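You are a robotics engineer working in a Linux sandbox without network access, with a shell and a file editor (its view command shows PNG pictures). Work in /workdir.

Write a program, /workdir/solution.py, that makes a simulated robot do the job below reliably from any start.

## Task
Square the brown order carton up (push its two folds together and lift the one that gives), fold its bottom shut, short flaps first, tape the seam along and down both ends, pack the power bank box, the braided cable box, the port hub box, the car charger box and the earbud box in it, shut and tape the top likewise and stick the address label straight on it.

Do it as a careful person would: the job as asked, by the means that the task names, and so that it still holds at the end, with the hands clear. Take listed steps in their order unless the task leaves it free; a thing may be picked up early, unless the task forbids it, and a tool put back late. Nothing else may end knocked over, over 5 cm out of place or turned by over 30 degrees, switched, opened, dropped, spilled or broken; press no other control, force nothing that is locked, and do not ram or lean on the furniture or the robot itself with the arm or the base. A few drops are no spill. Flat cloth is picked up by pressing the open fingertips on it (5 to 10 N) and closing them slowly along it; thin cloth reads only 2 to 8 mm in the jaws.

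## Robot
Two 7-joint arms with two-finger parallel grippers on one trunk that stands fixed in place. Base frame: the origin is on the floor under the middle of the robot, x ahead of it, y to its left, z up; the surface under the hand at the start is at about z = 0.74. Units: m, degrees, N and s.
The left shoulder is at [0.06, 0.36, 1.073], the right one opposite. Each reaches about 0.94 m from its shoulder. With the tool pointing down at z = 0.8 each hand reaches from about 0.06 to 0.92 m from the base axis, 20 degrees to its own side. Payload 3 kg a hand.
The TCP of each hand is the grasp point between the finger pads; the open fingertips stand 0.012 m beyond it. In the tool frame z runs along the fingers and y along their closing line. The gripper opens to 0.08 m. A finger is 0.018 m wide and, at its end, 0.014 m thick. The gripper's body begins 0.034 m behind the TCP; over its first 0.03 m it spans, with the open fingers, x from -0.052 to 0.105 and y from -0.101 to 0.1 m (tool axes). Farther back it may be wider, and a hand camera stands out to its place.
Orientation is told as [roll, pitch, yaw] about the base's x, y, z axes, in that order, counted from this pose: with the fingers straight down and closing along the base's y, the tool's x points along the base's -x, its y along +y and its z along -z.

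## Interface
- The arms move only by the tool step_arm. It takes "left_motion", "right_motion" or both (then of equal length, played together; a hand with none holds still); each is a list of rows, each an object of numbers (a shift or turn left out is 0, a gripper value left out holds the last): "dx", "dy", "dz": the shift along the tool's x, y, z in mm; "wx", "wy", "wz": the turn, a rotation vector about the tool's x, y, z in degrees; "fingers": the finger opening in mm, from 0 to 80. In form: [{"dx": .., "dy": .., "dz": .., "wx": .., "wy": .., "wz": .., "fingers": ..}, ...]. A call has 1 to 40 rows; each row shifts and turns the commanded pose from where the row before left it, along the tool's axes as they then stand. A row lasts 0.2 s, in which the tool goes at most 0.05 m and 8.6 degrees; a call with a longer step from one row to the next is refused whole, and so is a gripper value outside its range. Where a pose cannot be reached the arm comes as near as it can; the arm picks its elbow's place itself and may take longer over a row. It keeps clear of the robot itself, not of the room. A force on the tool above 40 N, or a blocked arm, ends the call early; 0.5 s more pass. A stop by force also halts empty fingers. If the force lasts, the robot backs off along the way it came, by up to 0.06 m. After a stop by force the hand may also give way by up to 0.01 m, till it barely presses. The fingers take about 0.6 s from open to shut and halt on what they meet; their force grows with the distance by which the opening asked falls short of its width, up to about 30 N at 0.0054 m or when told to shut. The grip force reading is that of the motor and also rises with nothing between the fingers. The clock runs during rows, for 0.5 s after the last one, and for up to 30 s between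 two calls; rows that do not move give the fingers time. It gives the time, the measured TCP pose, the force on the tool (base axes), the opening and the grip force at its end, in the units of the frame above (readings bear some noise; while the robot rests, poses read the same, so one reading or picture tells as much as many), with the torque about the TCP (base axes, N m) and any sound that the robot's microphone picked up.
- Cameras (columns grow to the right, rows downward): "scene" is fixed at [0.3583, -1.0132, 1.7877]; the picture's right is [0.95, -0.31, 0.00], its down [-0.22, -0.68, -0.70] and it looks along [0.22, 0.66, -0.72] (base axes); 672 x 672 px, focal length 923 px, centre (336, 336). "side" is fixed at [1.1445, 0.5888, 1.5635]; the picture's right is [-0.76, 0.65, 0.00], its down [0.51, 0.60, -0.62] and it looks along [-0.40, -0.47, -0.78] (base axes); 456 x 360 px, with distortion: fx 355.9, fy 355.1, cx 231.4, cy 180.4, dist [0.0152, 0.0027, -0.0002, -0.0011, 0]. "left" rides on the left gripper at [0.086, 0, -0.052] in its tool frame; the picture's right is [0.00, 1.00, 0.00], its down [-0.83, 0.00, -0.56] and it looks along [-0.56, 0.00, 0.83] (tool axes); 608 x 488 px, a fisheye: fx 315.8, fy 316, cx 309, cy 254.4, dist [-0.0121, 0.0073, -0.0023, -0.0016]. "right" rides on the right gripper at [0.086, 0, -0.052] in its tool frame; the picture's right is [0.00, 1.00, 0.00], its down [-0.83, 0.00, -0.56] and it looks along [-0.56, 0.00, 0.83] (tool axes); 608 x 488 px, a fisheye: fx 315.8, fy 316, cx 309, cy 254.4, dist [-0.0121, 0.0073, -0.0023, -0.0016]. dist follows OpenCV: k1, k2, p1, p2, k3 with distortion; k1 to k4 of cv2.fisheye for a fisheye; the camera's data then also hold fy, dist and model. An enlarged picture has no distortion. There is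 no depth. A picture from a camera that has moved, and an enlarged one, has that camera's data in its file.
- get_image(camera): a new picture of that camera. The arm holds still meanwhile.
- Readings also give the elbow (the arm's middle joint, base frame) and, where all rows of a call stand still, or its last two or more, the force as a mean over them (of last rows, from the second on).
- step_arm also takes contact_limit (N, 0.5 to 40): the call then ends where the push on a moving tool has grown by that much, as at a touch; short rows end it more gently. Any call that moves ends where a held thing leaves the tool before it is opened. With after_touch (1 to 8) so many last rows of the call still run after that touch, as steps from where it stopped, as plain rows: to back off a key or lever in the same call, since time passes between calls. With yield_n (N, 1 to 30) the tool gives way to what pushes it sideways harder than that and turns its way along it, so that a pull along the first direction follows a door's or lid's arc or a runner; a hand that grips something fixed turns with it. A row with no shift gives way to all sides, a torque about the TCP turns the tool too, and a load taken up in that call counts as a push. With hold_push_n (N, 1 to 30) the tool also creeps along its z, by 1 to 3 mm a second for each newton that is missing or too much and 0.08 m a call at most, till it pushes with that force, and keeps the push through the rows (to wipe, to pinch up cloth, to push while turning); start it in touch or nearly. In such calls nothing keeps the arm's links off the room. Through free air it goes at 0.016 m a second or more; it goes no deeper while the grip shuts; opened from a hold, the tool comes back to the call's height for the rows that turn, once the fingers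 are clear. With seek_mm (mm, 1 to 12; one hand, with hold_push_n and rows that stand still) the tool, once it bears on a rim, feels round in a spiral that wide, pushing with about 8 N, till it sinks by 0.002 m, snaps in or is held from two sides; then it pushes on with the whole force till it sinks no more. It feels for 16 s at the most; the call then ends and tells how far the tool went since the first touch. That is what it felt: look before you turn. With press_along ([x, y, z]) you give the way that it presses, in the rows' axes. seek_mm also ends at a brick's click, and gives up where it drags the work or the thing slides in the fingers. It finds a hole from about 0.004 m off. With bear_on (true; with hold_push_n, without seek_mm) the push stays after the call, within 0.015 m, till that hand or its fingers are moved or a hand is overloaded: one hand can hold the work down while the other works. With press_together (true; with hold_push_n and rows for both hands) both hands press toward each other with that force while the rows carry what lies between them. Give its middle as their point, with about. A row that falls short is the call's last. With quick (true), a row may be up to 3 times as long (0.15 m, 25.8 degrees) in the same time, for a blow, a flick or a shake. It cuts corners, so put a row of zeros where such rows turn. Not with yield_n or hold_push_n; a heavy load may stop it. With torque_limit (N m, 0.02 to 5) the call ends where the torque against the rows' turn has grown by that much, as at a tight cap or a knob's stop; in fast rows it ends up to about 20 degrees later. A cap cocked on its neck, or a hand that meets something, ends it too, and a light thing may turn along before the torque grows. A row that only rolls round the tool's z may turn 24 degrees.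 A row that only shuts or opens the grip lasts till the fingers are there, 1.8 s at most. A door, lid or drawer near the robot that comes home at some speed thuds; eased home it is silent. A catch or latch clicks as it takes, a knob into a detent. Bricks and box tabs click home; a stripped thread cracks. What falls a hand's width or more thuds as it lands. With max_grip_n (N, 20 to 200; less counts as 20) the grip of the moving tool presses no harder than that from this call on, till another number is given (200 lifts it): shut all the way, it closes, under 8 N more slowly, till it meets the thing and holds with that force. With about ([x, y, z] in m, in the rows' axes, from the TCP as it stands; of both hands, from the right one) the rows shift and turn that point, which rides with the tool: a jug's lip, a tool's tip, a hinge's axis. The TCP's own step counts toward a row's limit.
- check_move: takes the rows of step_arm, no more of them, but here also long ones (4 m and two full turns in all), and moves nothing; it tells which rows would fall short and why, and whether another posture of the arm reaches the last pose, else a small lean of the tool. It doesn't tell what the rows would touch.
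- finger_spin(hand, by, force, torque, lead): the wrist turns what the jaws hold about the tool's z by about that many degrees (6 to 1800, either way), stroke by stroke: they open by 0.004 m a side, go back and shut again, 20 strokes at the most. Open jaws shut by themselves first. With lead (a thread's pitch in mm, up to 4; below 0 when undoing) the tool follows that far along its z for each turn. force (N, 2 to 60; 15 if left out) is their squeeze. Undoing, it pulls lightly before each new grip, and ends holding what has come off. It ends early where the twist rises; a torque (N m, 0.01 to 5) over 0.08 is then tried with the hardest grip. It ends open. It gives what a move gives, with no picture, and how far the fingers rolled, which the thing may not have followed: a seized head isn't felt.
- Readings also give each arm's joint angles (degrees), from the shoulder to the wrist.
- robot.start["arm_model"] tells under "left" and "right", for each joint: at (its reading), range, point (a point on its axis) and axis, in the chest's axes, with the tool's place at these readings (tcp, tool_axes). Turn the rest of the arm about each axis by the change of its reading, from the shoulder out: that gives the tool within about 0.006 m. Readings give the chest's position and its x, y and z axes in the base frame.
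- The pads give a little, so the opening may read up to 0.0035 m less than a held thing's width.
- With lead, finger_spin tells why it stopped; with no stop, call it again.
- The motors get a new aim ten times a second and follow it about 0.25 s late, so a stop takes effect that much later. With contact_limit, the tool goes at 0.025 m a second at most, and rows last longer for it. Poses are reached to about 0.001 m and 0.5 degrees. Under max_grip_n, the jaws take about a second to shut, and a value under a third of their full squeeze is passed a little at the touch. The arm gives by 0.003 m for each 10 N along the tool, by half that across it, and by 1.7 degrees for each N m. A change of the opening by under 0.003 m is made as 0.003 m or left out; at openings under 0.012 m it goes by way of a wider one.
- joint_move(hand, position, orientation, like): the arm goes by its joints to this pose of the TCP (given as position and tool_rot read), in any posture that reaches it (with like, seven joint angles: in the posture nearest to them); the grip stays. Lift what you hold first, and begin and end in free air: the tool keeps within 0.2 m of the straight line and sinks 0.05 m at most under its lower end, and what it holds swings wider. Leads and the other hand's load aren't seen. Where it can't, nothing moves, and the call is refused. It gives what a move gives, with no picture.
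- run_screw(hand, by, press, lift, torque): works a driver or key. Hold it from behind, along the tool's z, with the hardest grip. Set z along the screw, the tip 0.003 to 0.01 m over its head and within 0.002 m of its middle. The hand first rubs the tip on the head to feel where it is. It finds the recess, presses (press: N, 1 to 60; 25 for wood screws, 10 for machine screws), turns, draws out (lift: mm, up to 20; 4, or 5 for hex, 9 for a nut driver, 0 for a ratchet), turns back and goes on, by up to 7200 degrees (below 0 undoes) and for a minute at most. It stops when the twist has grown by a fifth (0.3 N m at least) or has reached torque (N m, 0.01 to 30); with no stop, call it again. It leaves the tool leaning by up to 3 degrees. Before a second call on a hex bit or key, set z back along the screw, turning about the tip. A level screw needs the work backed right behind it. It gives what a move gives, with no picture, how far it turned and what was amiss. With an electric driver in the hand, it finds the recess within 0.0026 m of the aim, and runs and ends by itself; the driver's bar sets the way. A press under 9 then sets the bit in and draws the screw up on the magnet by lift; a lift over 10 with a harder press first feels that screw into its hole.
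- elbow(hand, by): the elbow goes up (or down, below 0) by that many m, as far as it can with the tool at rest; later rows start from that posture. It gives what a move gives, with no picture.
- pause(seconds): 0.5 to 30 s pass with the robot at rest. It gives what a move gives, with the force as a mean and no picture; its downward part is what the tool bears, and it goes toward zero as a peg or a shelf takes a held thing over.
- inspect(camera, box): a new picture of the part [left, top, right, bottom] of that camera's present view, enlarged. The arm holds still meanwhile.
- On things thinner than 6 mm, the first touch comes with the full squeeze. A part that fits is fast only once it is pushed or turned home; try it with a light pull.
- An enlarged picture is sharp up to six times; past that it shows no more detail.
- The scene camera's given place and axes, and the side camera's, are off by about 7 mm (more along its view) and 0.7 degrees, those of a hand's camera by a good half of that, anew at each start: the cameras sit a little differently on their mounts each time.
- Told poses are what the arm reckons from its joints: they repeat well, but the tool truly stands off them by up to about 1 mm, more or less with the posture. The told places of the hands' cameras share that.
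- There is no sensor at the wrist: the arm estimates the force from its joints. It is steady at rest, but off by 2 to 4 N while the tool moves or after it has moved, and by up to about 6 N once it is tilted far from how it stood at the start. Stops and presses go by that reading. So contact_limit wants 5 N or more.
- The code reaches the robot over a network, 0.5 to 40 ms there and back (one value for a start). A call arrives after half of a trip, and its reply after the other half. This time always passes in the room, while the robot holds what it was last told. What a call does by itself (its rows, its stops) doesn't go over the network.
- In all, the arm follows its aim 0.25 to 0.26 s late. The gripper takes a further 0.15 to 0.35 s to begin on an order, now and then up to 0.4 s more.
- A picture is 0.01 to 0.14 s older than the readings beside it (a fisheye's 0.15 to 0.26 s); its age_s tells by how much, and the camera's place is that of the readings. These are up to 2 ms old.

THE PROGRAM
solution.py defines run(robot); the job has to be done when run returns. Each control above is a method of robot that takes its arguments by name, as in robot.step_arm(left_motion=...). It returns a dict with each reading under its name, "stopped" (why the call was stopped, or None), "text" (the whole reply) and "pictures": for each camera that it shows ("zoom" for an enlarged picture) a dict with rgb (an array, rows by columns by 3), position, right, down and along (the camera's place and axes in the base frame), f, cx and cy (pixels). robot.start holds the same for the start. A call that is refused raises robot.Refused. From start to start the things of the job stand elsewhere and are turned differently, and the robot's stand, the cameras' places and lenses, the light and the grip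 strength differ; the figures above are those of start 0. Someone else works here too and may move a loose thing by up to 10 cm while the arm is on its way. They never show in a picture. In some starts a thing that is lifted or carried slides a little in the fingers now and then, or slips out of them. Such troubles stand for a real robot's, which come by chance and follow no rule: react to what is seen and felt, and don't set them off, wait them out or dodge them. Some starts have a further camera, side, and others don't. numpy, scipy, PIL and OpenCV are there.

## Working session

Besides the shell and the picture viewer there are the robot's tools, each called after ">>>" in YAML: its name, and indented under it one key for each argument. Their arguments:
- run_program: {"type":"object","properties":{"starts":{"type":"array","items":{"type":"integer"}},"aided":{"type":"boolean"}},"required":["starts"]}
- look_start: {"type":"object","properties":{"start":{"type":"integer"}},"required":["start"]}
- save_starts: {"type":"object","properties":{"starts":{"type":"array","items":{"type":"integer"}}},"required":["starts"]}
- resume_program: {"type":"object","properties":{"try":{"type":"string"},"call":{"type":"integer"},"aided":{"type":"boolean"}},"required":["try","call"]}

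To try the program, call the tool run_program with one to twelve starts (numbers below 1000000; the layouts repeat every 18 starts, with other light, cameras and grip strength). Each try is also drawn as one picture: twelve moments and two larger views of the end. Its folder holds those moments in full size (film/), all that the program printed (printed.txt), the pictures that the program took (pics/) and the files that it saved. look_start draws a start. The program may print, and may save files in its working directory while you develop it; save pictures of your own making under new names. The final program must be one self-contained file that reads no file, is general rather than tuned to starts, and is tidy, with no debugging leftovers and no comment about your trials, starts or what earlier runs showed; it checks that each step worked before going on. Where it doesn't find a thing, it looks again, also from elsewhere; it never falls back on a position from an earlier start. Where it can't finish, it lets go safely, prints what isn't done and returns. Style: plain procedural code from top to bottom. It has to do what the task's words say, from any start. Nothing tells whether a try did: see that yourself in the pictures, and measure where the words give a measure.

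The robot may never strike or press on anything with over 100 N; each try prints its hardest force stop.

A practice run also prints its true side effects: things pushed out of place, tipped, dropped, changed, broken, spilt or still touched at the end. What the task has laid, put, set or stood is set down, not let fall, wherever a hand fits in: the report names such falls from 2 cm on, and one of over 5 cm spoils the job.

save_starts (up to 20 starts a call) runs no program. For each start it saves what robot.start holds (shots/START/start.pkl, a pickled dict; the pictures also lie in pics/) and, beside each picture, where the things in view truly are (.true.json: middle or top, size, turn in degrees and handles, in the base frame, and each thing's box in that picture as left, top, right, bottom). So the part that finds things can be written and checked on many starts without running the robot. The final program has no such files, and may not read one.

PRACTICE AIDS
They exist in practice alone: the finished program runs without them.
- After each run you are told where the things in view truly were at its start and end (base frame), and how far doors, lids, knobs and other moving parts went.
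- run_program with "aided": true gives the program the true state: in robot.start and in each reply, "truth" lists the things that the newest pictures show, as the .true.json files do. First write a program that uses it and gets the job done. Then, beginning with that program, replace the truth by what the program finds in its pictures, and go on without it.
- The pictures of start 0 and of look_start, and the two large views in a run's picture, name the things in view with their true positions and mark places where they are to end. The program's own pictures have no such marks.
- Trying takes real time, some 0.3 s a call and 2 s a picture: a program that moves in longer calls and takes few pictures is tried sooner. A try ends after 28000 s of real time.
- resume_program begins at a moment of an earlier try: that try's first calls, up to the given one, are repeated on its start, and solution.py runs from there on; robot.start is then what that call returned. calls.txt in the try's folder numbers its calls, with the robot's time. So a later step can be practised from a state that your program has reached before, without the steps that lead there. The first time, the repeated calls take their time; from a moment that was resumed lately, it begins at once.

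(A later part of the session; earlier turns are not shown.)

>>> run_program:
  starts: [21,22,23,24,25,31,36,37,38,44,45,46]
  aided: false

```text
start 21: the program ran to its end; ended at 1236 s after 695 calls; force stops 0; side effects: none; picture: runs/102_start21/film.png
truly, at the start (base frame, m): brown order carton middle [0.696, 0.085, 0.742], turned -87.0 degrees; power bank box middle [0.819, 0.278, 0.758], turned -3.0 degrees; brown order carton inside top [0.651, 0.083, 0.833], turned -87.0 degrees; braided cable box middle [0.884, 0.401, 0.753], turned 11.0 degrees; port hub box middle [0.779, -0.251, 0.754], turned -1.0 degrees; car charger box middle [0.679, 0.394, 0.758], turned -25.0 degrees; earbud box middle [0.647, 0.268, 0.759], turned 9.0 degrees; address label middle [0.784, -0.434, 0.815], turned -105.0 degrees; brown order carton back bottom flap middle [0.609, -0.099, 0.752], turned to 0.0 degrees (shut 90.0, open 0.0); brown order carton right bottom flap middle [0.614, -0.139, 0.745], turned to -0.0 degrees (shut 90.0, open 0.0); brown order carton back wall middle [0.705, -0.095, 0.752], turned to 178.0 degrees (shut 90.0, open 0.0); brown order carton front bottom flap middle [0.6, 0.08, 0.742], turned to 0.0 degrees (shut 90.0, open 0.0); brown order carton left bottom flap middle [0.602, 0.121, 0.749], turned to 0.0 degrees (shut 90.0, open 0.0); brown order carton back top flap middle [0.801, -0.09, 0.752], turned to 0.0 degrees (shut 90.0, open 0.0); red tape gun middle [0.635, -0.422, 0.769], turned 90.0 degrees; brown order carton left wall middle [0.694, 0.125, 0.749], turned to 2.0 degrees (shut 90.0, open 0.0)
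truly, at the end (base frame, m): brown order carton middle [0.628, -0.122, 0.792], turned 151.0 degrees; power bank box middle [0.58, -0.003, 0.765], turned 63.0 degrees; brown order carton inside top [0.673, -0.042, 0.748], turned 151.0 degrees; braided cable box middle [0.757, -0.101, 0.76], turned 62.0 degrees; port hub box middle [0.723, -0.055, 0.761], turned -117.0 degrees; car charger box middle [0.652, -0.04, 0.761], turned 62.0 degrees; earbud box middle [0.656, -0.044, 0.798], turned 62.0 degrees; address label middle [0.69, -0.002, 0.845], turned -119.0 degrees; brown order carton front top flap middle [0.65, -0.082, 0.843], turned to 90.0 degrees (shut 90.0, open 0.0); brown order carton left top flap middle [0.746, -0.083, 0.839], turned to 89.8 degrees (shut 90.0, open 0.0); red tape gun middle [0.631, -0.422, 0.769], turned 89.0 degrees; brown order carton right top flap middle [0.596, 0.002, 0.839], turned to 89.8 degrees (shut 90.0, open 0.0); brown order carton back top flap middle [0.691, 0.001, 0.843], turned to 90.0 degrees (shut 90.0, open 0.0); brown order carton left wall middle [0.786, -0.104, 0.792], turned to 88.4 degrees (shut 90.0, open 0.0); brown order carton back wall middle [0.713, 0.041, 0.792], turned to 91.6 degrees (shut 90.0, open 0.0)
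truly, parts that move: brown order carton back bottom flap turns from 90 (shut) to 0 (open) degrees: 0 at the start, -73.2 to 90.3 on the way, 90 at the end; brown order carton right bottom flap turns from 90 (shut) to 0 (open) degrees: -0 at the start, -0 to 101.8 on the way, 89.7 at the end; brown order carton back wall turns from 90 (shut) to 0 (open) degrees: 178 at the start, 48.7 to 178 on the way, 91.6 at the end; brown order carton front bottom flap turns from 90 (shut) to 0 (open) degrees: 0 at the start, -71.2 to 90.3 on the way, 90 at the end; brown order carton left bottom flap turns from 90 (shut) to 0 (open) degrees: 0 at the start, 0 to 104.9 on the way, 89.7 at the end; brown order carton back top flap turns from 90 (shut) to 0 (open) degrees: 0 at the start, -70.1 to 90.3 on the way, 90 at the end; brown order carton left wall turns from 90 (shut) to 0 (open) degrees: 2 at the start, 2 to 131.3 on the way, 88.4 at the end; brown order carton left top flap turns from 90 (shut) to 0 (open) degrees: 0 at the start, -30.6 to 97.4 on the way, 89.8 at the end
The carton is packed, taped and labelled.

start 22: the program ran to its end; ended at 1201 s after 667 calls; force stops 0; side effects: none; picture: runs/102_start22/film.png
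truly, at the start (base frame, m): power bank box middle [0.823, 0.289, 0.758], turned -7.0 degrees; brown order carton inside top [0.641, 0.095, 0.833], turned -92.0 degrees; braided cable box middle [0.847, 0.417, 0.753], turned 11.0 degrees; port hub box middle [0.813, -0.274, 0.754], turned -25.0 degrees; car charger box middle [0.679, 0.409, 0.758], turned 27.0 degrees; earbud box middle [0.691, 0.284, 0.759], turned -3.0 degrees; address label middle [0.886, -0.409, 0.815], turned -81.0 degrees; brown order carton left bottom flap middle [0.595, 0.137, 0.749], turned to 0.0 degrees (shut 90.0, open 0.0); red tape gun middle [0.646, -0.438, 0.769], turned 82.0 degrees; brown order carton front bottom flap middle [0.59, 0.097, 0.742], turned to 0.0 degrees (shut 90.0, open 0.0); brown order carton left wall middle [0.687, 0.134, 0.749], turned to 2.0 degrees (shut 90.0, open 0.0)
truly, at the end (base frame, m): brown order carton middle [0.63, -0.122, 0.792], turned 150.0 degrees; power bank box middle [0.582, -0.001, 0.765], turned 62.0 degrees; brown order carton inside top [0.676, -0.042, 0.748], turned 150.0 degrees; braided cable box middle [0.759, -0.103, 0.76], turned 62.0 degrees; port hub box middle [0.725, -0.059, 0.761], turned -118.0 degrees; car charger box middle [0.656, -0.039, 0.761], turned 60.0 degrees; earbud box middle [0.657, -0.043, 0.798], turned 60.0 degrees; address label middle [0.693, -0.003, 0.845], turned -120.0 degrees; brown order carton front top flap middle [0.653, -0.082, 0.843], turned to 90.0 degrees (shut 90.0, open 0.0); brown order carton left top flap middle [0.748, -0.085, 0.839], turned to 89.8 degrees (shut 90.0, open 0.0); red tape gun middle [0.646, -0.427, 0.769], turned 82.0 degrees; brown order carton right top flap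 middle [0.6, 0.004, 0.839], turned to 89.8 degrees (shut 90.0, open 0.0); brown order carton back top flap middle [0.694, 0.001, 0.843], turned to 90.0 degrees (shut 90.0, open 0.0); brown order carton left wall middle [0.788, -0.107, 0.792], turned to 88.0 degrees (shut 90.0, open 0.0)
truly, parts that move: brown order carton left bottom flap turns from 90 (shut) to 0 (open) degrees: 0 at the start, 0 to 103.2 on the way, 89.7 at the end; brown order carton front bottom flap turns from 90 (shut) to 0 (open) degrees: 0 at the start, -70 to 90.3 on the way, 90 at the end; brown order carton left wall turns from 90 (shut) to 0 (open) degrees: 2 at the start, 2 to 132.3 on the way, 88 at the end; brown order carton right bottom flap turns from 90 (shut) to 0 (open) degrees: -0 at the start, -0 to 96.3 on the way, 89.7 at the end; brown order carton right wall turns from 90 (shut) to 0 (open) degrees: 2 at the start, 2 to 132.3 on the way, 88 at the end; brown order carton back wall turns from 90 (shut) to 0 (open) degrees: 178 at the start, 47.7 to 178 on the way, 92 at the end; brown order carton back bottom flap turns from 90 (shut) to 0 (open) degrees: 0 at the start, -70.8 to 90.3 on the way, 90 at the end; brown order carton right top flap turns from 90 (shut) to 0 (open) degrees: -0 at the start, -73.5 to 99.7 on the way, 89.8 at the end
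The carton is packed, taped and labelled.

start 23: the program ran to its end; ended at 1248 s after 694 calls; force stops 0; side effects: none; picture: runs/102_start23/film.png
truly, at the start (base frame, m): brown order carton middle [0.726, 0.101, 0.742], turned -93.0 degrees; power bank box middle [0.814, 0.293, 0.758], turned 0.0 degrees; brown order carton inside top [0.682, 0.104, 0.833], turned -93.0 degrees; braided cable box middle [0.829, 0.404, 0.753], turned 1.0 degrees; port hub box middle [0.921, -0.282, 0.754], turned 7.0 degrees; car charger box middle [0.677, 0.381, 0.758], turned -25.0 degrees; earbud box middle [0.659, 0.284, 0.759], turned -2.0 degrees; address label middle [0.856, -0.418, 0.815], turned -123.0 degrees; brown order carton left bottom flap middle [0.636, 0.146, 0.749], turned to 0.0 degrees (shut 90.0, open 0.0); brown order carton front bottom flap middle [0.63, 0.106, 0.742], turned to 0.0 degrees (shut 90.0, open 0.0); red tape gun middle [0.625, -0.395, 0.769], turned 90.0 degrees; brown order carton left wall middle [0.728, 0.142, 0.749], turned to 2.0 degrees (shut 90.0, open 0.0)
truly, at the end (base frame, m): brown order carton middle [0.632, -0.122, 0.792], turned 150.0 degrees; power bank box middle [0.585, 0.0, 0.765], turned 61.0 degrees; brown order carton inside top [0.677, -0.042, 0.748], turned 150.0 degrees; braided cable box middle [0.761, -0.102, 0.76], turned 62.0 degrees; port hub box middle [0.723, -0.065, 0.761], turned -118.0 degrees; car charger box middle [0.657, -0.039, 0.761], turned 60.0 degrees; earbud box middle [0.659, -0.043, 0.798], turned 61.0 degrees; address label middle [0.698, -0.003, 0.845], turned -120.0 degrees; brown order carton front top flap middle [0.655, -0.082, 0.843], turned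 to 90.0 degrees (shut 90.0, open 0.0); brown order carton left top flap middle [0.749, -0.084, 0.839], turned to 89.8 degrees (shut 90.0, open 0.0); red tape gun middle [0.625, -0.39, 0.769], turned 91.0 degrees; brown order carton right top flap middle [0.601, 0.004, 0.839], turned to 89.8 degrees (shut 90.0, open 0.0); brown order carton back top flap middle [0.695, 0.002, 0.843], turned to 90.0 degrees (shut 90.0, open 0.0); brown order carton left wall middle [0.789, -0.105, 0.792], turned to 87.9 degrees (shut 90.0, open 0.0); brown order carton back wall middle [0.717, 0.041, 0.792], turned to 92.1 degrees (shut 90.0, open 0.0)
truly, parts that move: brown order carton left bottom flap turns from 90 (shut) to 0 (open) degrees: 0 at the start, 0 to 100.8 on the way, 89.7 at the end; brown order carton front bottom flap turns from 90 (shut) to 0 (open) degrees: 0 at the start, -71.7 to 90.3 on the way, 90 at the end; brown order carton left wall turns from 90 (shut) to 0 (open) degrees: 2 at the start, 2 to 131.6 on the way, 87.9 at the end; brown order carton right bottom flap turns from 90 (shut) to 0 (open) degrees: -0 at the start, -0 to 98.8 on the way, 89.7 at the end; brown order carton right wall turns from 90 (shut) to 0 (open) degrees: 2 at the start, 2 to 131.6 on the way, 87.9 at the end; brown order carton back wall turns from 90 (shut) to 0 (open) degrees: 178 at the start, 48.4 to 178 on the way, 92.1 at the end; brown order carton back bottom flap turns from 90 (shut) to 0 (open) degrees: 0 at the start, -71 to 90.3 on the way, 90 at the end; brown order carton right top flap turns from 90 (shut) to 0 (open) degrees: -0 at the start, -71.2 to 99.9 on the way, 89.8 at the end
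The carton is packed, taped and labelled.

start 24: the program ran to its end; ended at 1237 s after 710 calls; force stops 0; side effects: none; picture: runs/102_start24/film.png
truly, at the start (base frame, m): brown order carton middle [0.693, 0.073, 0.742], turned -85.0 degrees; power bank box middle [0.859, 0.284, 0.758], turned -10.0 degrees; brown order carton inside top [0.649, 0.07, 0.833], turned -85.0 degrees; braided cable box middle [0.838, 0.399, 0.753], turned 21.0 degrees; port hub box middle [0.92, -0.217, 0.754], turned 22.0 degrees; car charger box middle [0.668, 0.35, 0.758], turned -7.0 degrees; earbud box middle [0.637, 0.266, 0.759], turned 8.0 degrees; address label middle [0.799, -0.391, 0.815], turned -98.0 degrees; brown order carton right bottom flap middle [0.618, -0.153, 0.745], turned to -0.0 degrees (shut 90.0, open 0.0); brown order carton back bottom flap middle [0.611, -0.114, 0.752], turned to 0.0 degrees (shut 90.0, open 0.0); brown order carton right wall middle [0.71, -0.146, 0.745], turned to 2.0 degrees (shut 90.0, open 0.0); brown order carton back wall middle [0.707, -0.106, 0.752], turned to 178.0 degrees (shut 90.0, open 0.0); red tape gun middle [0.625, -0.417, 0.769], turned 93.0 degrees; brown order carton right top flap middle [0.803, -0.139, 0.745], turned to -0.0 degrees (shut 90.0, open 0.0); brown order carton back top flap middle [0.803, -0.098, 0.752], turned to 0.0 degrees (shut 90.0, open 0.0); brown order carton left bottom flap middle [0.598, 0.106, 0.749], turned to 0.0 degrees (shut 90.0, open 0.0)
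truly, at the end (base frame, m): brown order carton middle [0.628, -0.124, 0.792], turned 151.0 degrees; power bank box middle [0.58, -0.003, 0.765], turned 61.0 degrees; brown order carton inside top [0.673, -0.044, 0.748], turned 151.0 degrees; braided cable box middle [0.756, -0.104, 0.76], turned 61.0 degrees; port hub box middle [0.717, -0.069, 0.761], turned -119.0 degrees; car charger box middle [0.65, -0.045, 0.761], turned 61.0 degrees; earbud box middle [0.653, -0.046, 0.798], turned 61.0 degrees; address label middle [0.695, -0.004, 0.845], turned -120.0 degrees; brown order carton front top flap middle [0.65, -0.084, 0.843], turned to 90.0 degrees (shut 90.0, open 0.0); brown order carton left top flap middle [0.745, -0.086, 0.839], turned to 89.8 degrees (shut 90.0, open 0.0); red tape gun middle [0.621, -0.417, 0.769], turned 93.0 degrees; brown order carton right top flap middle [0.596, 0.001, 0.839], turned to 89.8 degrees (shut 90.0, open 0.0); brown order carton back top flap middle [0.691, -0.001, 0.843], turned to 90.0 degrees (shut 90.0, open 0.0); brown order carton left wall middle [0.786, -0.107, 0.792], turned to 88.3 degrees (shut 90.0, open 0.0); brown order carton back wall middle [0.714, 0.039, 0.792], turned to 91.7 degrees (shut 90.0, open 0.0)
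truly, parts that move: brown order carton right bottom flap turns from 90 (shut) to 0 (open) degrees: -0 at the start, -0 to 98.6 on the way, 89.7 at the end; brown order carton back bottom flap turns from 90 (shut) to 0 (open) degrees: 0 at the start, -70.6 to 90.3 on the way, 90 at the end; brown order carton right wall turns from 90 (shut) to 0 (open) degrees: 2 at the start, 2 to 132.8 on the way, 88.3 at the end; brown order carton back wall turns from 90 (shut) to 0 (open) degrees: 178 at the start, 47.2 to 178 on the way, 91.7 at the end; brown order carton right top flap turns from 90 (shut) to 0 (open) degrees: -0 at the start, -72.2 to 96.7 on the way, 89.8 at the end; brown order carton back top flap turns from 90 (shut) to 0 (open) degrees: 0 at the start, -70.8 to 90.3 on the way, 90 at the end; brown order carton left bottom flap turns from 90 (shut) to 0 (open) degrees: 0 at the start, 0 to 102.4 on the way, 89.7 at the end; brown order carton left wall turns from 90 (shut) to 0 (open) degrees: 2 at the start, 2 to 132.8 on the way, 88.3 at the end
The carton is packed, taped and labelled.

start 25: the program ran to its end; ended at 23 s after 23 calls; force stops 0; side effects: none; picture: runs/102_start25/film.png
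truly, at the start (base frame, m): brown order carton middle [0.689, 0.075, 0.742], turned -79.0 degrees; power bank box middle [0.816, 0.277, 0.758], turned -7.0 degrees; brown order carton inside top [0.646, 0.066, 0.833], turned -79.0 degrees; braided cable box middle [0.851, 0.396, 0.753], turned -12.0 degrees; port hub box middle [0.799, -0.305, 0.754], turned 9.0 degrees; car charger box middle [0.655, 0.408, 0.758], turned -2.0 degrees; earbud box middle [0.69, 0.272, 0.759], turned -2.0 degrees; address label middle [0.937, -0.423, 0.815], turned -88.0 degrees; brown order carton back bottom flap middle [0.629, -0.12, 0.752], turned to 0.0 degrees (shut 90.0, open 0.0); brown order carton front bottom flap middle [0.595, 0.056, 0.742], turned to 0.0 degrees (shut 90.0, open 0.0); brown order carton back wall middle [0.724, -0.102, 0.752], turned to 178.0 degrees (shut 90.0, open 0.0); brown order carton left bottom flap middle [0.591, 0.097, 0.749], turned to 0.0 degrees (shut 90.0, open 0.0); brown order carton left wall middle [0.682, 0.114, 0.749], turned to 2.0 degrees (shut 90.0, open 0.0); red tape gun middle [0.649, -0.419, 0.769], turned 86.0 degrees; brown order carton back top flap middle [0.819, -0.083, 0.752], turned to 0.0 degrees (shut 90.0, open 0.0)
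truly, at the end (base frame, m): brown order carton middle [0.689, 0.075, 0.742], turned -79.0 degrees; power bank box middle [0.816, 0.277, 0.758], turned -7.0 degrees; brown order carton inside top [0.646, 0.066, 0.833], turned -79.0 degrees; braided cable box middle [0.851, 0.396, 0.753], turned -12.0 degrees; port hub box middle [0.799, -0.305, 0.754], turned 9.0 degrees; car charger box middle [0.655, 0.408, 0.758], turned -2.0 degrees; earbud box middle [0.69, 0.272, 0.759], turned -2.0 degrees; address label middle [0.937, -0.423, 0.815], turned -88.0 degrees; red tape gun middle [0.649, -0.419, 0.769], turned 86.0 degrees; brown order carton right bottom flap middle [0.641, -0.159, 0.745], turned to -0.0 degrees (shut 90.0, open 0.0); brown order carton back bottom flap middle [0.629, -0.12, 0.752], turned to 0.0 degrees (shut 90.0, open 0.0); brown order carton left wall middle [0.682, 0.114, 0.749], turned to 2.0 degrees (shut 90.0, open 0.0)
truly, parts that move: brown order carton back bottom flap turns from 90 (shut) to 0 (open) degrees: 0 at the start, 0 to 0 on the way, 0 at the end; brown order carton front bottom flap turns from 90 (shut) to 0 (open) degrees: 0 at the start, 0 to 0 on the way, 0 at the end; brown order carton back wall turns from 90 (shut) to 0 (open) degrees: 178 at the start, 178 to 178 on the way, 178 at the end; brown order carton left bottom flap turns from 90 (shut) to 0 (open) degrees: 0 at the start, 0 to 0 on the way, 0 at the end; brown order carton left wall turns from 90 (shut) to 0 (open) degrees: 2 at the start, 2 to 2 on the way, 2 at the end; brown order carton back top flap turns from 90 (shut) to 0 (open) degrees: 0 at the start, 0 to 0 on the way, 0 at the end; brown order carton right bottom flap turns from 90 (shut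) to 0 (open) degrees: -0 at the start, -0 to -0 on the way, -0 at the end; brown order carton left top flap turns from 90 (shut) to 0 (open) degrees: 0 at the start, 0 to 0 on the way, 0 at the end
Not done: squaring the carton up, shutting and taping its bottom, turning it over, packing the boxes, shutting and taping its top, sticking the label on. The reason: the carton was not found.

start 31: the program ran to its end; ended at 1263 s after 708 calls; force stops 0; side effects: none; picture: runs/102_start31/film.png
truly, at the start (base frame, m): brown order carton middle [0.73, 0.09, 0.742], turned -90.0 degrees; power bank box middle [0.825, 0.285, 0.758], turned 1.0 degrees; brown order carton inside top [0.685, 0.09, 0.833], turned -90.0 degrees; braided cable box middle [0.83, 0.372, 0.753], turned -1.0 degrees; port hub box middle [0.81, -0.28, 0.754], turned 1.0 degrees; car charger box middle [0.68, 0.372, 0.758], turned -2.0 degrees; earbud box middle [0.685, 0.285, 0.759], turned 2.0 degrees; address label middle [0.815, -0.405, 0.815], turned -90.0 degrees; brown order carton right bottom flap middle [0.638, -0.13, 0.745], turned to -0.0 degrees (shut 90.0, open 0.0); brown order carton back bottom flap middle [0.634, -0.09, 0.752], turned to 0.0 degrees (shut 90.0, open 0.0); red tape gun middle [0.646, -0.417, 0.769], turned 92.0 degrees; brown order carton right wall middle [0.73, -0.131, 0.745], turned to 2.0 degrees (shut 90.0, open 0.0); brown order carton back wall middle [0.73, -0.09, 0.752], turned to 178.0 degrees (shut 90.0, open 0.0); brown order carton left bottom flap middle [0.638, 0.13, 0.749], turned to 0.0 degrees (shut 90.0, open 0.0); brown order carton left wall middle [0.73, 0.13, 0.749], turned to 2.0 degrees (shut 90.0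, open 0.0); brown order carton front bottom flap middle [0.634, 0.09, 0.742], turned to 0.0 degrees (shut 90.0, open 0.0)
truly, at the end (base frame, m): brown order carton middle [0.63, -0.125, 0.792], turned 152.0 degrees; power bank box middle [0.583, -0.002, 0.765], turned 62.0 degrees; brown order carton inside top [0.674, -0.044, 0.748], turned 152.0 degrees; braided cable box middle [0.76, -0.1, 0.76], turned 63.0 degrees; port hub box middle [0.724, -0.054, 0.761], turned -115.0 degrees; car charger box middle [0.654, -0.04, 0.761], turned 62.0 degrees; earbud box middle [0.66, -0.045, 0.798], turned 62.0 degrees; address label middle [0.694, -0.005, 0.847], turned -118.0 degrees; brown order carton front top flap middle [0.652, -0.085, 0.845], turned to 88.0 degrees (shut 90.0, open 0.0); brown order carton left top flap middle [0.747, -0.085, 0.839], turned to 89.7 degrees (shut 90.0, open 0.0); red tape gun middle [0.645, -0.416, 0.769], turned 93.0 degrees; brown order carton right top flap middle [0.596, -0.001, 0.839], turned to 89.7 degrees (shut 90.0, open 0.0); brown order carton back top flap middle [0.692, -0.001, 0.845], turned to 87.9 degrees (shut 90.0, open 0.0); brown order carton left wall middle [0.788, -0.105, 0.792], turned to 88.4 degrees (shut 90.0, open 0.0); brown order carton back wall middle [0.713, 0.039, 0.792], turned to 91.6 degrees (shut 90.0, open 0.0)
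truly, parts that move: brown order carton right bottom flap turns from 90 (shut) to 0 (open) degrees: -0 at the start, -0 to 99.7 on the way, 89.7 at the end; brown order carton back bottom flap turns from 90 (shut) to 0 (open) degrees: 0 at the start, -72.3 to 90.3 on the way, 90 at the end; brown order carton right wall turns from 90 (shut) to 0 (open) degrees: 2 at the start, 2 to 132.9 on the way, 88.4 at the end; brown order carton back wall turns from 90 (shut) to 0 (open) degrees: 178 at the start, 47.1 to 178 on the way, 91.6 at the end; brown order carton left bottom flap turns from 90 (shut) to 0 (open) degrees: 0 at the start, 0 to 103.5 on the way, 89.7 at the end; brown order carton left wall turns from 90 (shut) to 0 (open) degrees: 2 at the start, 2 to 132.9 on the way, 88.4 at the end; brown order carton front bottom flap turns from 90 (shut) to 0 (open) degrees: 0 at the start, -70.4 to 90.3 on the way, 90 at the end; brown order carton left top flap turns from 90 (shut) to 0 (open) degrees: 0 at the start, -29.1 to 97.5 on the way, 89.7 at the end
The carton is packed, taped and labelled.

start 36: the program ran to its end; ended at 1230 s after 701 calls; force stops 0; side effects: none; picture: runs/102_start36/film.png
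truly, at the start (base frame, m): brown order carton middle [0.676, 0.099, 0.742], turned -82.0 degrees; power bank box middle [0.847, 0.296, 0.758], turned -2.0 degrees; brown order carton inside top [0.632, 0.093, 0.833], turned -82.0 degrees; braided cable box middle [0.845, 0.41, 0.753], turned -23.0 degrees; port hub box middle [0.827, -0.249, 0.754], turned -11.0 degrees; car charger box middle [0.639, 0.381, 0.758], turned -18.0 degrees; earbud box middle [0.653, 0.289, 0.759], turned 13.0 degrees; address label middle [0.817, -0.425, 0.815], turned -60.0 degrees; brown order carton back bottom flap middle [0.605, -0.092, 0.752], turned to 0.0 degrees (shut 90.0, open 0.0); red tape gun middle [0.619, -0.4, 0.769], turned 93.0 degrees; brown order carton back wall middle [0.7, -0.08, 0.752], turned to 178.0 degrees (shut 90.0, open 0.0); brown order carton back top flap middle [0.796, -0.067, 0.752], turned to 0.0 degrees (shut 90.0, open 0.0); brown order carton front bottom flap middle [0.581, 0.086, 0.742], turned to 0.0 degrees (shut 90.0, open 0.0)
truly, at the end (base frame, m): brown order carton middle [0.632, -0.118, 0.792], turned 150.0 degrees; power bank box middle [0.582, 0.001, 0.765], turned 64.0 degrees; brown order carton inside top [0.677, -0.038, 0.748], turned 150.0 degrees; braided cable box middle [0.761, -0.098, 0.76], turned 62.0 degrees; port hub box middle [0.727, -0.052, 0.761], turned -118.0 degrees; car charger box middle [0.657, -0.034, 0.761], turned 61.0 degrees; earbud box middle [0.661, -0.038, 0.798], turned 61.0 degrees; address label middle [0.698, 0.003, 0.845], turned -119.0 degrees; brown order carton front top flap middle [0.654, -0.078, 0.843], turned to 90.0 degrees (shut 90.0, open 0.0); brown order carton left top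 flap middle [0.749, -0.08, 0.839], turned to 89.8 degrees (shut 90.0, open 0.0); red tape gun middle [0.62, -0.395, 0.769], turned 95.0 degrees; brown order carton right top flap middle [0.6, 0.008, 0.839], turned to 89.8 degrees (shut 90.0, open 0.0); brown order carton back top flap middle [0.695, 0.005, 0.843], turned to 90.0 degrees (shut 90.0, open 0.0); brown order carton left wall middle [0.789, -0.102, 0.792], turned to 88.0 degrees (shut 90.0, open 0.0); brown order carton back wall middle [0.717, 0.045, 0.792], turned to 92.0 degrees (shut 90.0, open 0.0); brown order carton right wall middle [0.56, 0.029, 0.792], turned to 88.0 degrees (shut 90.0, open 0.0)
truly, parts that move: brown order carton back bottom flap turns from 90 (shut) to 0 (open) degrees: 0 at the start, -71.1 to 90.3 on the way, 90 at the end; brown order carton back wall turns from 90 (shut) to 0 (open) degrees: 178 at the start, 46.8 to 178 on the way, 92 at the end; brown order carton back top flap turns from 90 (shut) to 0 (open) degrees: 0 at the start, -70.4 to 90.3 on the way, 90 at the end; brown order carton front bottom flap turns from 90 (shut) to 0 (open) degrees: 0 at the start, -71.1 to 90.3 on the way, 90 at the end; brown order carton left wall turns from 90 (shut) to 0 (open) degrees: 2 at the start, 2 to 133.2 on the way, 88 at the end; brown order carton left bottom flap turns from 90 (shut) to 0 (open) degrees: 0 at the start, 0 to 102.9 on the way, 89.7 at the end; brown order carton right bottom flap turns from 90 (shut) to 0 (open) degrees: -0 at the start, -0 to 99.5 on the way, 89.7 at the end; brown order carton right wall turns from 90 (shut) to 0 (open) degrees: 2 at the start, 2 to 133.2 on the way, 88 at the end
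The carton is packed, taped and labelled.

start 37: the program ran to its end; ended at 1164 s after 643 calls; force stops 0; side effects: none; picture: runs/102_start37/film.png
truly, at the start (base frame, m): brown order carton middle [0.66, 0.108, 0.742], turned -89.0 degrees; power bank box middle [0.841, 0.275, 0.758], turned -4.0 degrees; brown order carton inside top [0.615, 0.108, 0.833], turned -89.0 degrees; braided cable box middle [0.861, 0.403, 0.753], turned 12.0 degrees; port hub box middle [0.882, -0.191, 0.754], turned 2.0 degrees; car charger box middle [0.604, 0.369, 0.758], turned -12.0 degrees; earbud box middle [0.694, 0.288, 0.759], turned -1.0 degrees; address label middle [0.868, -0.394, 0.815], turned -105.0 degrees; brown order carton back bottom flap middle [0.565, -0.073, 0.752], turned to 0.0 degrees (shut 90.0, open 0.0); brown order carton right bottom flap middle [0.569, -0.113, 0.745], turned to -0.0 degrees (shut 90.0, open 0.0); brown order carton back wall middle [0.661, -0.072, 0.752], turned to 178.0 degrees (shut 90.0, open 0.0); brown order carton right wall middle [0.662, -0.112, 0.745], turned to 2.0 degrees (shut 90.0, open 0.0); brown order carton back top flap middle [0.758, -0.071, 0.752], turned to 0.0 degrees (shut 90.0, open 0.0); brown order carton right top flap middle [0.754, -0.111, 0.745], turned to -0.0 degrees (shut 90.0, open 0.0); brown order carton left bottom flap middle [0.567, 0.147, 0.749], turned to 0.0 degrees (shut 90.0, open 0.0); brown order carton left wall middle [0.659, 0.148, 0.749], turned to 2.0 degrees (shut 90.0, open 0.0)
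truly, at the end (base frame, m): brown order carton middle [0.632, -0.121, 0.792], turned 151.0 degrees; power bank box middle [0.583, -0.003, 0.765], turned 64.0 degrees; brown order carton inside top [0.677, -0.041, 0.748], turned 151.0 degrees; braided cable box middle [0.76, -0.103, 0.76], turned 63.0 degrees; port hub box middle [0.725, -0.059, 0.761], turned -117.0 degrees; car charger box middle [0.655, -0.041, 0.761], turned 62.0 degrees; earbud box middle [0.659, -0.043, 0.798], turned 61.0 degrees; address label middle [0.698, 0.0, 0.845], turned -119.0 degrees; brown order carton front top flap middle [0.654, -0.081, 0.843], turned to 90.0 degrees (shut 90.0, open 0.0); brown order carton left top flap middle [0.749, -0.083, 0.839], turned to 89.7 degrees (shut 90.0, open 0.0); red tape gun middle [0.625, -0.441, 0.769], turned 96.0 degrees; brown order carton right top flap middle [0.6, 0.004, 0.839], turned to 89.7 degrees (shut 90.0, open 0.0); brown order carton back top flap middle [0.694, 0.002, 0.843], turned to 90.0 degrees (shut 90.0, open 0.0); brown order carton left wall middle [0.789, -0.104, 0.792], turned to 88.0 degrees (shut 90.0, open 0.0); brown order carton back wall middle [0.717, 0.042, 0.792], turned to 92.0 degrees (shut 90.0, open 0.0)
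truly, parts that move: brown order carton back bottom flap turns from 90 (shut) to 0 (open) degrees: 0 at the start, -70.1 to 90.3 on the way, 90 at the end; brown order carton right bottom flap turns from 90 (shut) to 0 (open) degrees: -0 at the start, -0 to 100.6 on the way, 89.7 at the end; brown order carton back wall turns from 90 (shut) to 0 (open) degrees: 178 at the start, 47.9 to 178 on the way, 92 at the end; brown order carton right wall turns from 90 (shut) to 0 (open) degrees: 2 at the start, 2 to 132.2 on the way, 88 at the end; brown order carton back top flap turns from 90 (shut) to 0 (open) degrees: 0 at the start, -69.8 to 90.3 on the way, 90 at the end; brown order carton right top flap turns from 90 (shut) to 0 (open) degrees: -0 at the start, -72.5 to 99.7 on the way, 89.7 at the end; brown order carton left bottom flap turns from 90 (shut) to 0 (open) degrees: 0 at the start, 0 to 102.8 on the way, 89.7 at the end; brown order carton left wall turns from 90 (shut) to 0 (open) degrees: 2 at the start, 2 to 132.1 on the way, 88 at the end
The carton is packed, taped and labelled.

start 38: the program ran to its end; ended at 1160 s after 647 calls; force stops 0; side effects: none; picture: runs/102_start38/film.png
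truly, at the start (base frame, m): brown order carton middle [0.707, 0.053, 0.742], turned -83.0 degrees; power bank box middle [0.86, 0.281, 0.758], turned 3.0 degrees; brown order carton inside top [0.663, 0.048, 0.833], turned -83.0 degrees; braided cable box middle [0.849, 0.414, 0.753], turned -32.0 degrees; port hub box middle [0.905, -0.258, 0.754], turned 9.0 degrees; car charger box middle [0.66, 0.369, 0.758], turned -11.0 degrees; earbud box middle [0.63, 0.263, 0.759], turned 26.0 degrees; address label middle [0.899, -0.393, 0.815], turned -120.0 degrees; brown order carton back bottom flap middle [0.634, -0.137, 0.752], turned to 0.0 degrees (shut 90.0, open 0.0); brown order carton left bottom flap middle [0.61, 0.081, 0.749], turned to 0.0 degrees (shut 90.0, open 0.0); brown order carton right bottom flap middle [0.643, -0.177, 0.745], turned to -0.0 degrees (shut 90.0, open 0.0); brown order carton left wall middle [0.702, 0.093, 0.749], turned to 2.0 degrees (shut 90.0, open 0.0); brown order carton back wall middle [0.73, -0.125, 0.752], turned to 178.0 degrees (shut 90.0, open 0.0); brown order carton right wall middle [0.735, -0.165, 0.745], turned to 2.0 degrees (shut 90.0, open 0.0); brown order carton front bottom flap middle [0.611, 0.041, 0.742], turned to 0.0 degrees (shut 90.0, open 0.0); brown order carton left top flap middle [0.794, 0.105, 0.749], turned to 0.0 degrees (shut 90.0, open 0.0)
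truly, at the end (base frame, m): brown order carton middle [0.63, -0.122, 0.792], turned 150.0 degrees; brown order carton inside top [0.676, -0.042, 0.748], turned 150.0 degrees; braided cable box middle [0.759, -0.103, 0.76], turned 62.0 degrees; port hub box middle [0.718, -0.07, 0.761], turned -118.0 degrees; car charger box middle [0.654, -0.043, 0.761], turned 61.0 degrees; earbud box middle [0.658, -0.046, 0.798], turned 61.0 degrees; address label middle [0.696, -0.003, 0.845], turned -120.0 degrees; brown order carton front top flap middle [0.653, -0.082, 0.843], turned to 90.0 degrees (shut 90.0, open 0.0); brown order carton left top flap middle [0.747, -0.085, 0.839], turned to 89.8 degrees (shut 90.0, open 0.0); red tape gun middle [0.625, -0.421, 0.769], turned 91.0 degrees; brown order carton right top flap middle [0.599, 0.003, 0.839], turned to 89.8 degrees (shut 90.0, open 0.0); brown order carton back top flap middle [0.693, 0.001, 0.843], turned to 90.0 degrees (shut 90.0, open 0.0); brown order carton left wall middle [0.787, -0.106, 0.792], turned to 88.0 degrees (shut 90.0, open 0.0)
truly, parts that move: brown order carton back bottom flap turns from 90 (shut) to 0 (open) degrees: 0 at the start, -71.7 to 90.3 on the way, 90 at the end; brown order carton left bottom flap turns from 90 (shut) to 0 (open) degrees: 0 at the start, 0 to 103.4 on the way, 89.7 at the end; brown order carton right bottom flap turns from 90 (shut) to 0 (open) degrees: -0 at the start, -0 to 98.3 on the way, 89.7 at the end; brown order carton left wall turns from 90 (shut) to 0 (open) degrees: 2 at the start, 2 to 131.9 on the way, 88 at the end; brown order carton back wall turns from 90 (shut) to 0 (open) degrees: 178 at the start, 48.1 to 178 on the way, 92 at the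 end; brown order carton right wall turns from 90 (shut) to 0 (open) degrees: 2 at the start, 2 to 131.9 on the way, 88 at the end; brown order carton front bottom flap turns from 90 (shut) to 0 (open) degrees: 0 at the start, -71.7 to 90.3 on the way, 90 at the end; brown order carton left top flap turns from 90 (shut) to 0 (open) degrees: 0 at the start, -30.2 to 98.2 on the way, 89.8 at the end
The carton is packed, taped and labelled.

start 44: the program ran to its end; ended at 893 s after 572 calls; force stops 0; side effects: none; picture: runs/102_start44/film.png
truly, at the start (base frame, m): brown order carton middle [0.679, 0.081, 0.742], turned -76.0 degrees; power bank box middle [0.834, 0.283, 0.758], turned 12.0 degrees; brown order carton inside top [0.636, 0.07, 0.833], turned -76.0 degrees; braided cable box middle [0.853, 0.413, 0.753], turned -3.0 degrees; port hub box middle [0.806, -0.29, 0.754], turned -18.0 degrees; car charger box middle [0.673, 0.396, 0.758], turned 6.0 degrees; earbud box middle [0.65, 0.287, 0.759], turned -28.0 degrees; address label middle [0.929, -0.369, 0.815], turned -106.0 degrees; brown order carton right bottom flap middle [0.642, -0.155, 0.745], turned to -0.0 degrees (shut 90.0, open 0.0); red tape gun middle [0.652, -0.403, 0.769], turned 97.0 degrees; brown order carton back bottom flap middle [0.628, -0.117, 0.752], turned to 0.0 degrees (shut 90.0, open 0.0); brown order carton back wall middle [0.722, -0.094, 0.752], turned to 178.0 degrees (shut 90.0, open 0.0); brown order carton back top flap middle [0.815, -0.071, 0.752], turned to 0.0 degrees (shut 90.0, open 0.0); brown order carton front bottom flap middle [0.586, 0.058, 0.742], turned to 0.0 degrees (shut 90.0, open 0.0); brown order carton left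 bottom flap middle [0.58, 0.098, 0.749], turned to 0.0 degrees (shut 90.0, open 0.0); brown order carton left wall middle [0.67, 0.12, 0.749], turned to 2.0 degrees (shut 90.0, open 0.0)
truly, at the end (base frame, m): brown order carton middle [0.649, -0.069, 0.792], turned 180.0 degrees; power bank box middle [0.551, 0.011, 0.765], turned 93.0 degrees; brown order carton inside top [0.649, 0.023, 0.748], turned 180.0 degrees; braided cable box middle [0.749, 0.014, 0.76], turned 89.0 degrees; port hub box middle [0.863, -0.291, 0.754], turned -19.0 degrees; car charger box middle [0.673, 0.396, 0.758], turned 6.0 degrees; earbud box middle [0.65, 0.287, 0.759], turned -28.0 degrees; address label middle [0.929, -0.369, 0.815], turned -106.0 degrees; brown order carton back top flap middle [0.645, 0.143, 0.879], turned to -38.4 degrees (shut 90.0, open 0.0); brown order carton front top flap middle [0.648, -0.097, 0.879], turned to -37.6 degrees (shut 90.0, open 0.0); brown order carton back wall middle [0.645, 0.115, 0.792], turned to 91.5 degrees (shut 90.0, open 0.0); red tape gun middle [0.65, -0.398, 0.769], turned 97.0 degrees; brown order carton right top flap middle [0.486, 0.022, 0.874], turned to -39.4 degrees (shut 90.0, open 0.0); brown order carton left top flap middle [0.79, 0.023, 0.883], turned to -14.4 degrees (shut 90.0, open 0.0)
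truly, parts that move: brown order carton right bottom flap turns from 90 (shut) to 0 (open) degrees: -0 at the start, -0 to 97.9 on the way, 89.7 at the end; brown order carton back bottom flap turns from 90 (shut) to 0 (open) degrees: 0 at the start, -72.5 to 90.3 on the way, 90 at the end; brown order carton back wall turns from 90 (shut) to 0 (open) degrees: 178 at the start, 48.6 to 178 on the way, 91.5 at the end; brown order carton back top flap turns from 90 (shut) to 0 (open) degrees: 0 at the start, -70.8 to 4.7 on the way, -38.4 at the end; brown order carton front bottom flap turns from 90 (shut) to 0 (open) degrees: 0 at the start, -69.6 to 90.3 on the way, 90 at the end; brown order carton left bottom flap turns from 90 (shut) to 0 (open) degrees: 0 at the start, 0 to 105.3 on the way, 89.7 at the end; brown order carton left wall turns from 90 (shut) to 0 (open) degrees: 2 at the start, 2 to 131.4 on the way, 88.5 at the end; brown order carton left top flap turns from 90 (shut) to 0 (open) degrees: 0 at the start, -30.1 to 0.1 on the way, -14.4 at the end
Not done: packing the boxes, shutting and taping its top, sticking the label on. The reason: the port hub box is not in the carton.

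start 45: the program ran to its end; ended at 1171 s after 640 calls; force stops 0; side effects: none; picture: runs/102_start45/film.png
truly, at the start (base frame, m): brown order carton middle [0.66, 0.099, 0.742], turned -83.0 degrees; power bank box middle [0.847, 0.272, 0.758], turned -6.0 degrees; brown order carton inside top [0.616, 0.093, 0.833], turned -83.0 degrees; braided cable box middle [0.836, 0.417, 0.753], turned 19.0 degrees; port hub box middle [0.898, -0.252, 0.754], turned 18.0 degrees; car charger box middle [0.62, 0.392, 0.758], turned -16.0 degrees; earbud box middle [0.657, 0.294, 0.759], turned 16.0 degrees; address label middle [0.939, -0.392, 0.815], turned -76.0 degrees; brown order carton back bottom flap middle [0.588, -0.092, 0.752], turned to 0.0 degrees (shut 90.0, open 0.0); brown order carton right bottom flap middle [0.597, -0.131, 0.745], turned to -0.0 degrees (shut 90.0, open 0.0); brown order carton back wall middle [0.684, -0.079, 0.752], turned to 178.0 degrees (shut 90.0, open 0.0); brown order carton right wall middle [0.689, -0.119, 0.745], turned to 2.0 degrees (shut 90.0, open 0.0); brown order carton left bottom flap middle [0.564, 0.127, 0.749], turned to 0.0 degrees (shut 90.0, open 0.0); brown order carton right top flap middle [0.781, -0.107, 0.745], turned to -0.0 degrees (shut 90.0, open 0.0); brown order carton back top flap middle [0.779, -0.067, 0.752], turned to 0.0 degrees (shut 90.0, open 0.0); brown order carton left wall middle [0.655, 0.139, 0.749], turned to 2.0 degrees (shut 90.0, open 0.0)
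truly, at the end (base frame, m): brown order carton middle [0.632, -0.123, 0.792], turned 151.0 degrees; power bank box middle [0.587, 0.0, 0.765], turned 60.0 degrees; brown order carton inside top [0.677, -0.043, 0.748], turned 151.0 degrees; braided cable box middle [0.762, -0.102, 0.76], turned 61.0 degrees; port hub box middle [0.723, -0.066, 0.761], turned -119.0 degrees; car charger box middle [0.655, -0.041, 0.761], turned 62.0 degrees; earbud box middle [0.662, -0.043, 0.798], turned 62.0 degrees; address label middle [0.699, -0.005, 0.845], turned -119.0 degrees; brown order carton front top flap middle [0.654, -0.083, 0.843], turned to 90.0 degrees (shut 90.0, open 0.0); brown order carton left top flap middle [0.75, -0.085, 0.839], turned to 89.8 degrees (shut 90.0, open 0.0); red tape gun middle [0.649, -0.451, 0.769], turned 89.0 degrees; brown order carton right top flap middle [0.601, 0.001, 0.839], turned to 89.8 degrees (shut 90.0, open 0.0); brown order carton back top flap middle [0.696, -0.001, 0.843], turned to 90.0 degrees (shut 90.0, open 0.0); brown order carton left wall middle [0.79, -0.106, 0.792], turned to 88.7 degrees (shut 90.0, open 0.0)
truly, parts that move: brown order carton back bottom flap turns from 90 (shut) to 0 (open) degrees: 0 at the start, -71.9 to 90.3 on the way, 90 at the end; brown order carton right bottom flap turns from 90 (shut) to 0 (open) degrees: -0 at the start, -0.3 to 101.8 on the way, 89.7 at the end; brown order carton back wall turns from 90 (shut) to 0 (open) degrees: 178 at the start, 48.3 to 178 on the way, 91.3 at the end; brown order carton right wall turns from 90 (shut) to 0 (open) degrees: 2 at the start, 2 to 131.7 on the way, 88.7 at the end; brown order carton left bottom flap turns from 90 (shut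) to 0 (open) degrees: 0 at the start, 0 to 104.8 on the way, 89.7 at the end; brown order carton right top flap turns from 90 (shut) to 0 (open) degrees: -0 at the start, -71.3 to 101 on the way, 89.8 at the end; brown order carton back top flap turns from 90 (shut) to 0 (open) degrees: 0 at the start, -70.1 to 90.3 on the way, 90 at the end; brown order carton left wall turns from 90 (shut) to 0 (open) degrees: 2 at the start, 2 to 131.7 on the way, 88.7 at the end
The carton is packed, taped and labelled.

start 46: the program ran to its end; ended at 1224 s after 692 calls; force stops 0; side effects: none; picture: runs/102_start46/film.png
truly, at the start (base frame, m): brown order carton middle [0.692, 0.07, 0.742], turned -98.0 degrees; power bank box middle [0.83, 0.278, 0.758], turned 3.0 degrees; brown order carton inside top [0.648, 0.075, 0.833], turned -98.0 degrees; braided cable box middle [0.865, 0.368, 0.753], turned 5.0 degrees; port hub box middle [0.883, -0.16, 0.754], turned -7.0 degrees; car charger box middle [0.693, 0.39, 0.758], turned 9.0 degrees; earbud box middle [0.686, 0.273, 0.759], turned -19.0 degrees; address label middle [0.797, -0.447, 0.815], turned -111.0 degrees; brown order carton right bottom flap middle [0.571, -0.136, 0.745], turned to -0.0 degrees (shut 90.0, open 0.0); brown order carton back bottom flap middle [0.573, -0.096, 0.752], turned to 0.0 degrees (shut 90.0, open 0.0); brown order carton right wall middle [0.663, -0.149, 0.745], turned to 2.0 degrees (shut 90.0, open 0.0); brown order carton back wall middle [0.668, -0.109, 0.752], turned to 178.0 degrees (shut 90.0, open 0.0); brown order carton right top flap middle [0.755, -0.161, 0.745], turned to -0.0 degrees (shut 90.0, open 0.0); red tape gun middle [0.665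, -0.444, 0.769], turned 89.0 degrees; brown order carton back top flap middle [0.764, -0.122, 0.752], turned to 0.0 degrees (shut 90.0, open 0.0); brown order carton front bottom flap middle [0.597, 0.082, 0.742], turned to 0.0 degrees (shut 90.0, open 0.0)
truly, at the end (base frame, m): brown order carton middle [0.63, -0.124, 0.792], turned 149.0 degrees; power bank box middle [0.583, -0.005, 0.765], turned 60.0 degrees; brown order carton inside top [0.677, -0.045, 0.748], turned 149.0 degrees; braided cable box middle [0.759, -0.104, 0.76], turned 60.0 degrees; port hub box middle [0.718, -0.072, 0.761], turned -120.0 degrees; car charger box middle [0.653, -0.046, 0.761], turned 61.0 degrees; earbud box middle [0.658, -0.05, 0.798], turned 60.0 degrees; address label middle [0.701, -0.007, 0.845], turned -120.0 degrees; brown order carton front top flap middle [0.653, -0.085, 0.843], turned to 90.0 degrees (shut 90.0, open 0.0); brown order carton left top flap middle [0.748, -0.089, 0.839], turned to 89.8 degrees (shut 90.0, open 0.0); red tape gun middle [0.665, -0.443, 0.769], turned 91.0 degrees; brown order carton right top flap middle [0.601, 0.001, 0.839], turned to 89.8 degrees (shut 90.0, open 0.0); brown order carton back top flap middle [0.695, -0.002, 0.843], turned to 90.0 degrees (shut 90.0, open 0.0); brown order carton left wall middle [0.788, -0.11, 0.792], turned to 88.0 degrees (shut 90.0, open 0.0)
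truly, parts that move: brown order carton right bottom flap turns from 90 (shut) to 0 (open) degrees: -0 at the start, -0.4 to 99.6 on the way, 89.7 at the end; brown order carton back bottom flap turns from 90 (shut) to 0 (open) degrees: 0 at the start, -71.5 to 90.3 on the way, 90 at the end; brown order carton right wall turns from 90 (shut) to 0 (open) degrees: 2 at the start, 2 to 131.2 on the way, 88 at the end; brown order carton back wall turns from 90 (shut) to 0 (open) degrees: 178 at the start, 48.8 to 178 on the way, 92 at the end; brown order carton right top flap turns from 90 (shut) to 0 (open) degrees: -0 at the start, -73.2 to 100.4 on the way, 89.8 at the end; brown order carton back top flap turns from 90 (shut) to 0 (open) degrees: 0 at the start, -70.7 to 90.3 on the way, 90 at the end; brown order carton front bottom flap turns from 90 (shut) to 0 (open) degrees: 0 at the start, -71.3 to 90.3 on the way, 90 at the end; brown order carton left bottom flap turns from 90 (shut) to 0 (open) degrees: 0 at the start, 0 to 104 on the way, 89.7 at the end
The carton is packed, taped and labelled.
```

```bash
cd /workdir && ls runs/102_start25/pics | tr '\n' ' '; echo; cat dev/mont.py; cat dev/vt.py; tail -90 runs/102_start44/calls.txt | cut -c1-100 | head -40
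```

```text
000_left.json 000_left.png 000_right.json 000_right.png 000_scene.json 000_scene.png 000_side.json 000_side.png 004_left.json 004_left.png 005_right.json 005_right.png 009_left.json 009_left.png 010_right.json 010_right.png 014_left.json 014_left.png 015_right.json 015_right.png 018_left.json 018_left.png 019_right.json 019_right.png 
import sys
from PIL import Image, ImageDraw
# usage: mont.py out cols width files...
out,cols,w=sys.argv[1],int(sys.argv[2]),int(sys.argv[3]); fs=sys.argv[4:]
ims=[Image.open(f).convert('RGB') for f in fs]
ims=[i.resize((w,int(i.height*w/i.width)),Image.LANCZOS) for i in ims]
h=max(i.height for i in ims); rows=(len(ims)+cols-1)//cols
M=Image.new('RGB',(w*cols,h*rows))
for k,(i,f) in enumerate(zip(ims,fs)):
    ImageDraw.Draw(i).text((3,3),f.split('/')[-1],fill=(255,255,0)); M.paste(i,((k%cols)*w,(k//cols)*h))
M.save(out)
import sys; sys.path.insert(0,'/workdir/dev')
exec(open('/workdir/src/a_motion.py').read()+open('/workdir/src/b_vision.py').read())
from shots import *; import cam
np.set_printoptions(precision=4,suppress=True,linewidth=200)
def zero(): state['mount']={h:np.zeros(6) for h in HANDS}; state['grey']={h:np.zeros(3) for h in HANDS}
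def draw(view,faces,im=None,col=(0,255,0)):
    im=view['rgb'][:,:,::-1].copy() if im is None else im
    for f,r in zip(faces,outline(faces,10)):
        ring=project(view,np.concatenate([f[:,None],r],1)).reshape(-1,2)
        cv2.polylines(im,[np.int32(ring*16)],True,col,1,cv2.LINE_AA,4)
    return im
import glob
def views_of(run,pat='*'):
    o=[]
    for f in sorted(glob.glob(f'/workdir/runs/{run}/pics/{pat}.png')):
        h=f[:-4].split('_')[-1]
        if h in HANDS and '/000_' not in f:
            c=cam.load(f); c={k:(np.array(v) if isinstance(v,list) else v) for k,v in c.items()}; c['file']=f; o.append((h,c))
    return o
def truth_of(s):
    T={}
    for k in(s%18,s%18+18,s%18+36):
        if k<38: T.update(shot(k)[1])
    return T
SZ={'power bank box':'yellow','braided cable box':'green','car charger box':'red','earbud box':'blue'}
def tpose(t): return np.array([*t['centre'][:2],t['yaw']])
483 787.1 s step_arm
484 788.0 s step_arm
485 788.9 s step_arm
486 790.3 s step_arm
487 792.5 s step_arm
488 793.2 s step_arm
489 794.2 s pause
490 794.2 s get_image
491 794.2 s get_image
492 796.6 s step_arm
493 797.6 s pause
494 797.7 s get_image
495 799.0 s step_arm
496 800.0 s pause
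497 800.0 s get_image
498 801.8 s step_arm
499 804.0 s step_arm
500 805.1 s step_arm
501 806.0 s step_arm
502 806.7 s step_arm
503 807.8 s step_arm
504 811.2 s step_arm
505 814.1 s step_arm
506 815.6 s step_arm
507 816.6 s pause
508 816.6 s get_image
509 816.6 s get_image
510 819.0 s step_arm
511 820.0 s pause
512 820.0 s get_image
513 821.5 s step_arm
514 822.6 s pause
515 822.6 s get_image
516 824.2 s step_arm
517 826.3 s step_arm
518 827.4 s step_arm
519 828.3 s step_arm
520 829.0 s step_arm
521 830.1 s step_arm
522 833.4 s step_arm
```

```bash
cd /workdir && P=runs/102_start25/pics; ls runs/102_start44/pics/*_right.png | tail -22 | xargs -n1 basename | tr '\n' ' '; python3 dev/mont.py v/a.png 3 400 $P/004_left.png $P/005_right.png $P/000_scene.png $(ls runs/102_start44/pics/*_right.png | tail -14 | head -3)
```

```text
489_right.png 492_right.png 495_right.png 499_right.png 502_right.png 505_right.png 508_right.png 511_right.png 514_right.png 517_right.png 520_right.png 523_right.png 526_right.png 537_right.png 543_right.png 555_right.png 561_right.png 574_right.png 580_right.png 592_right.png 598_right.png 611_right.png 
```

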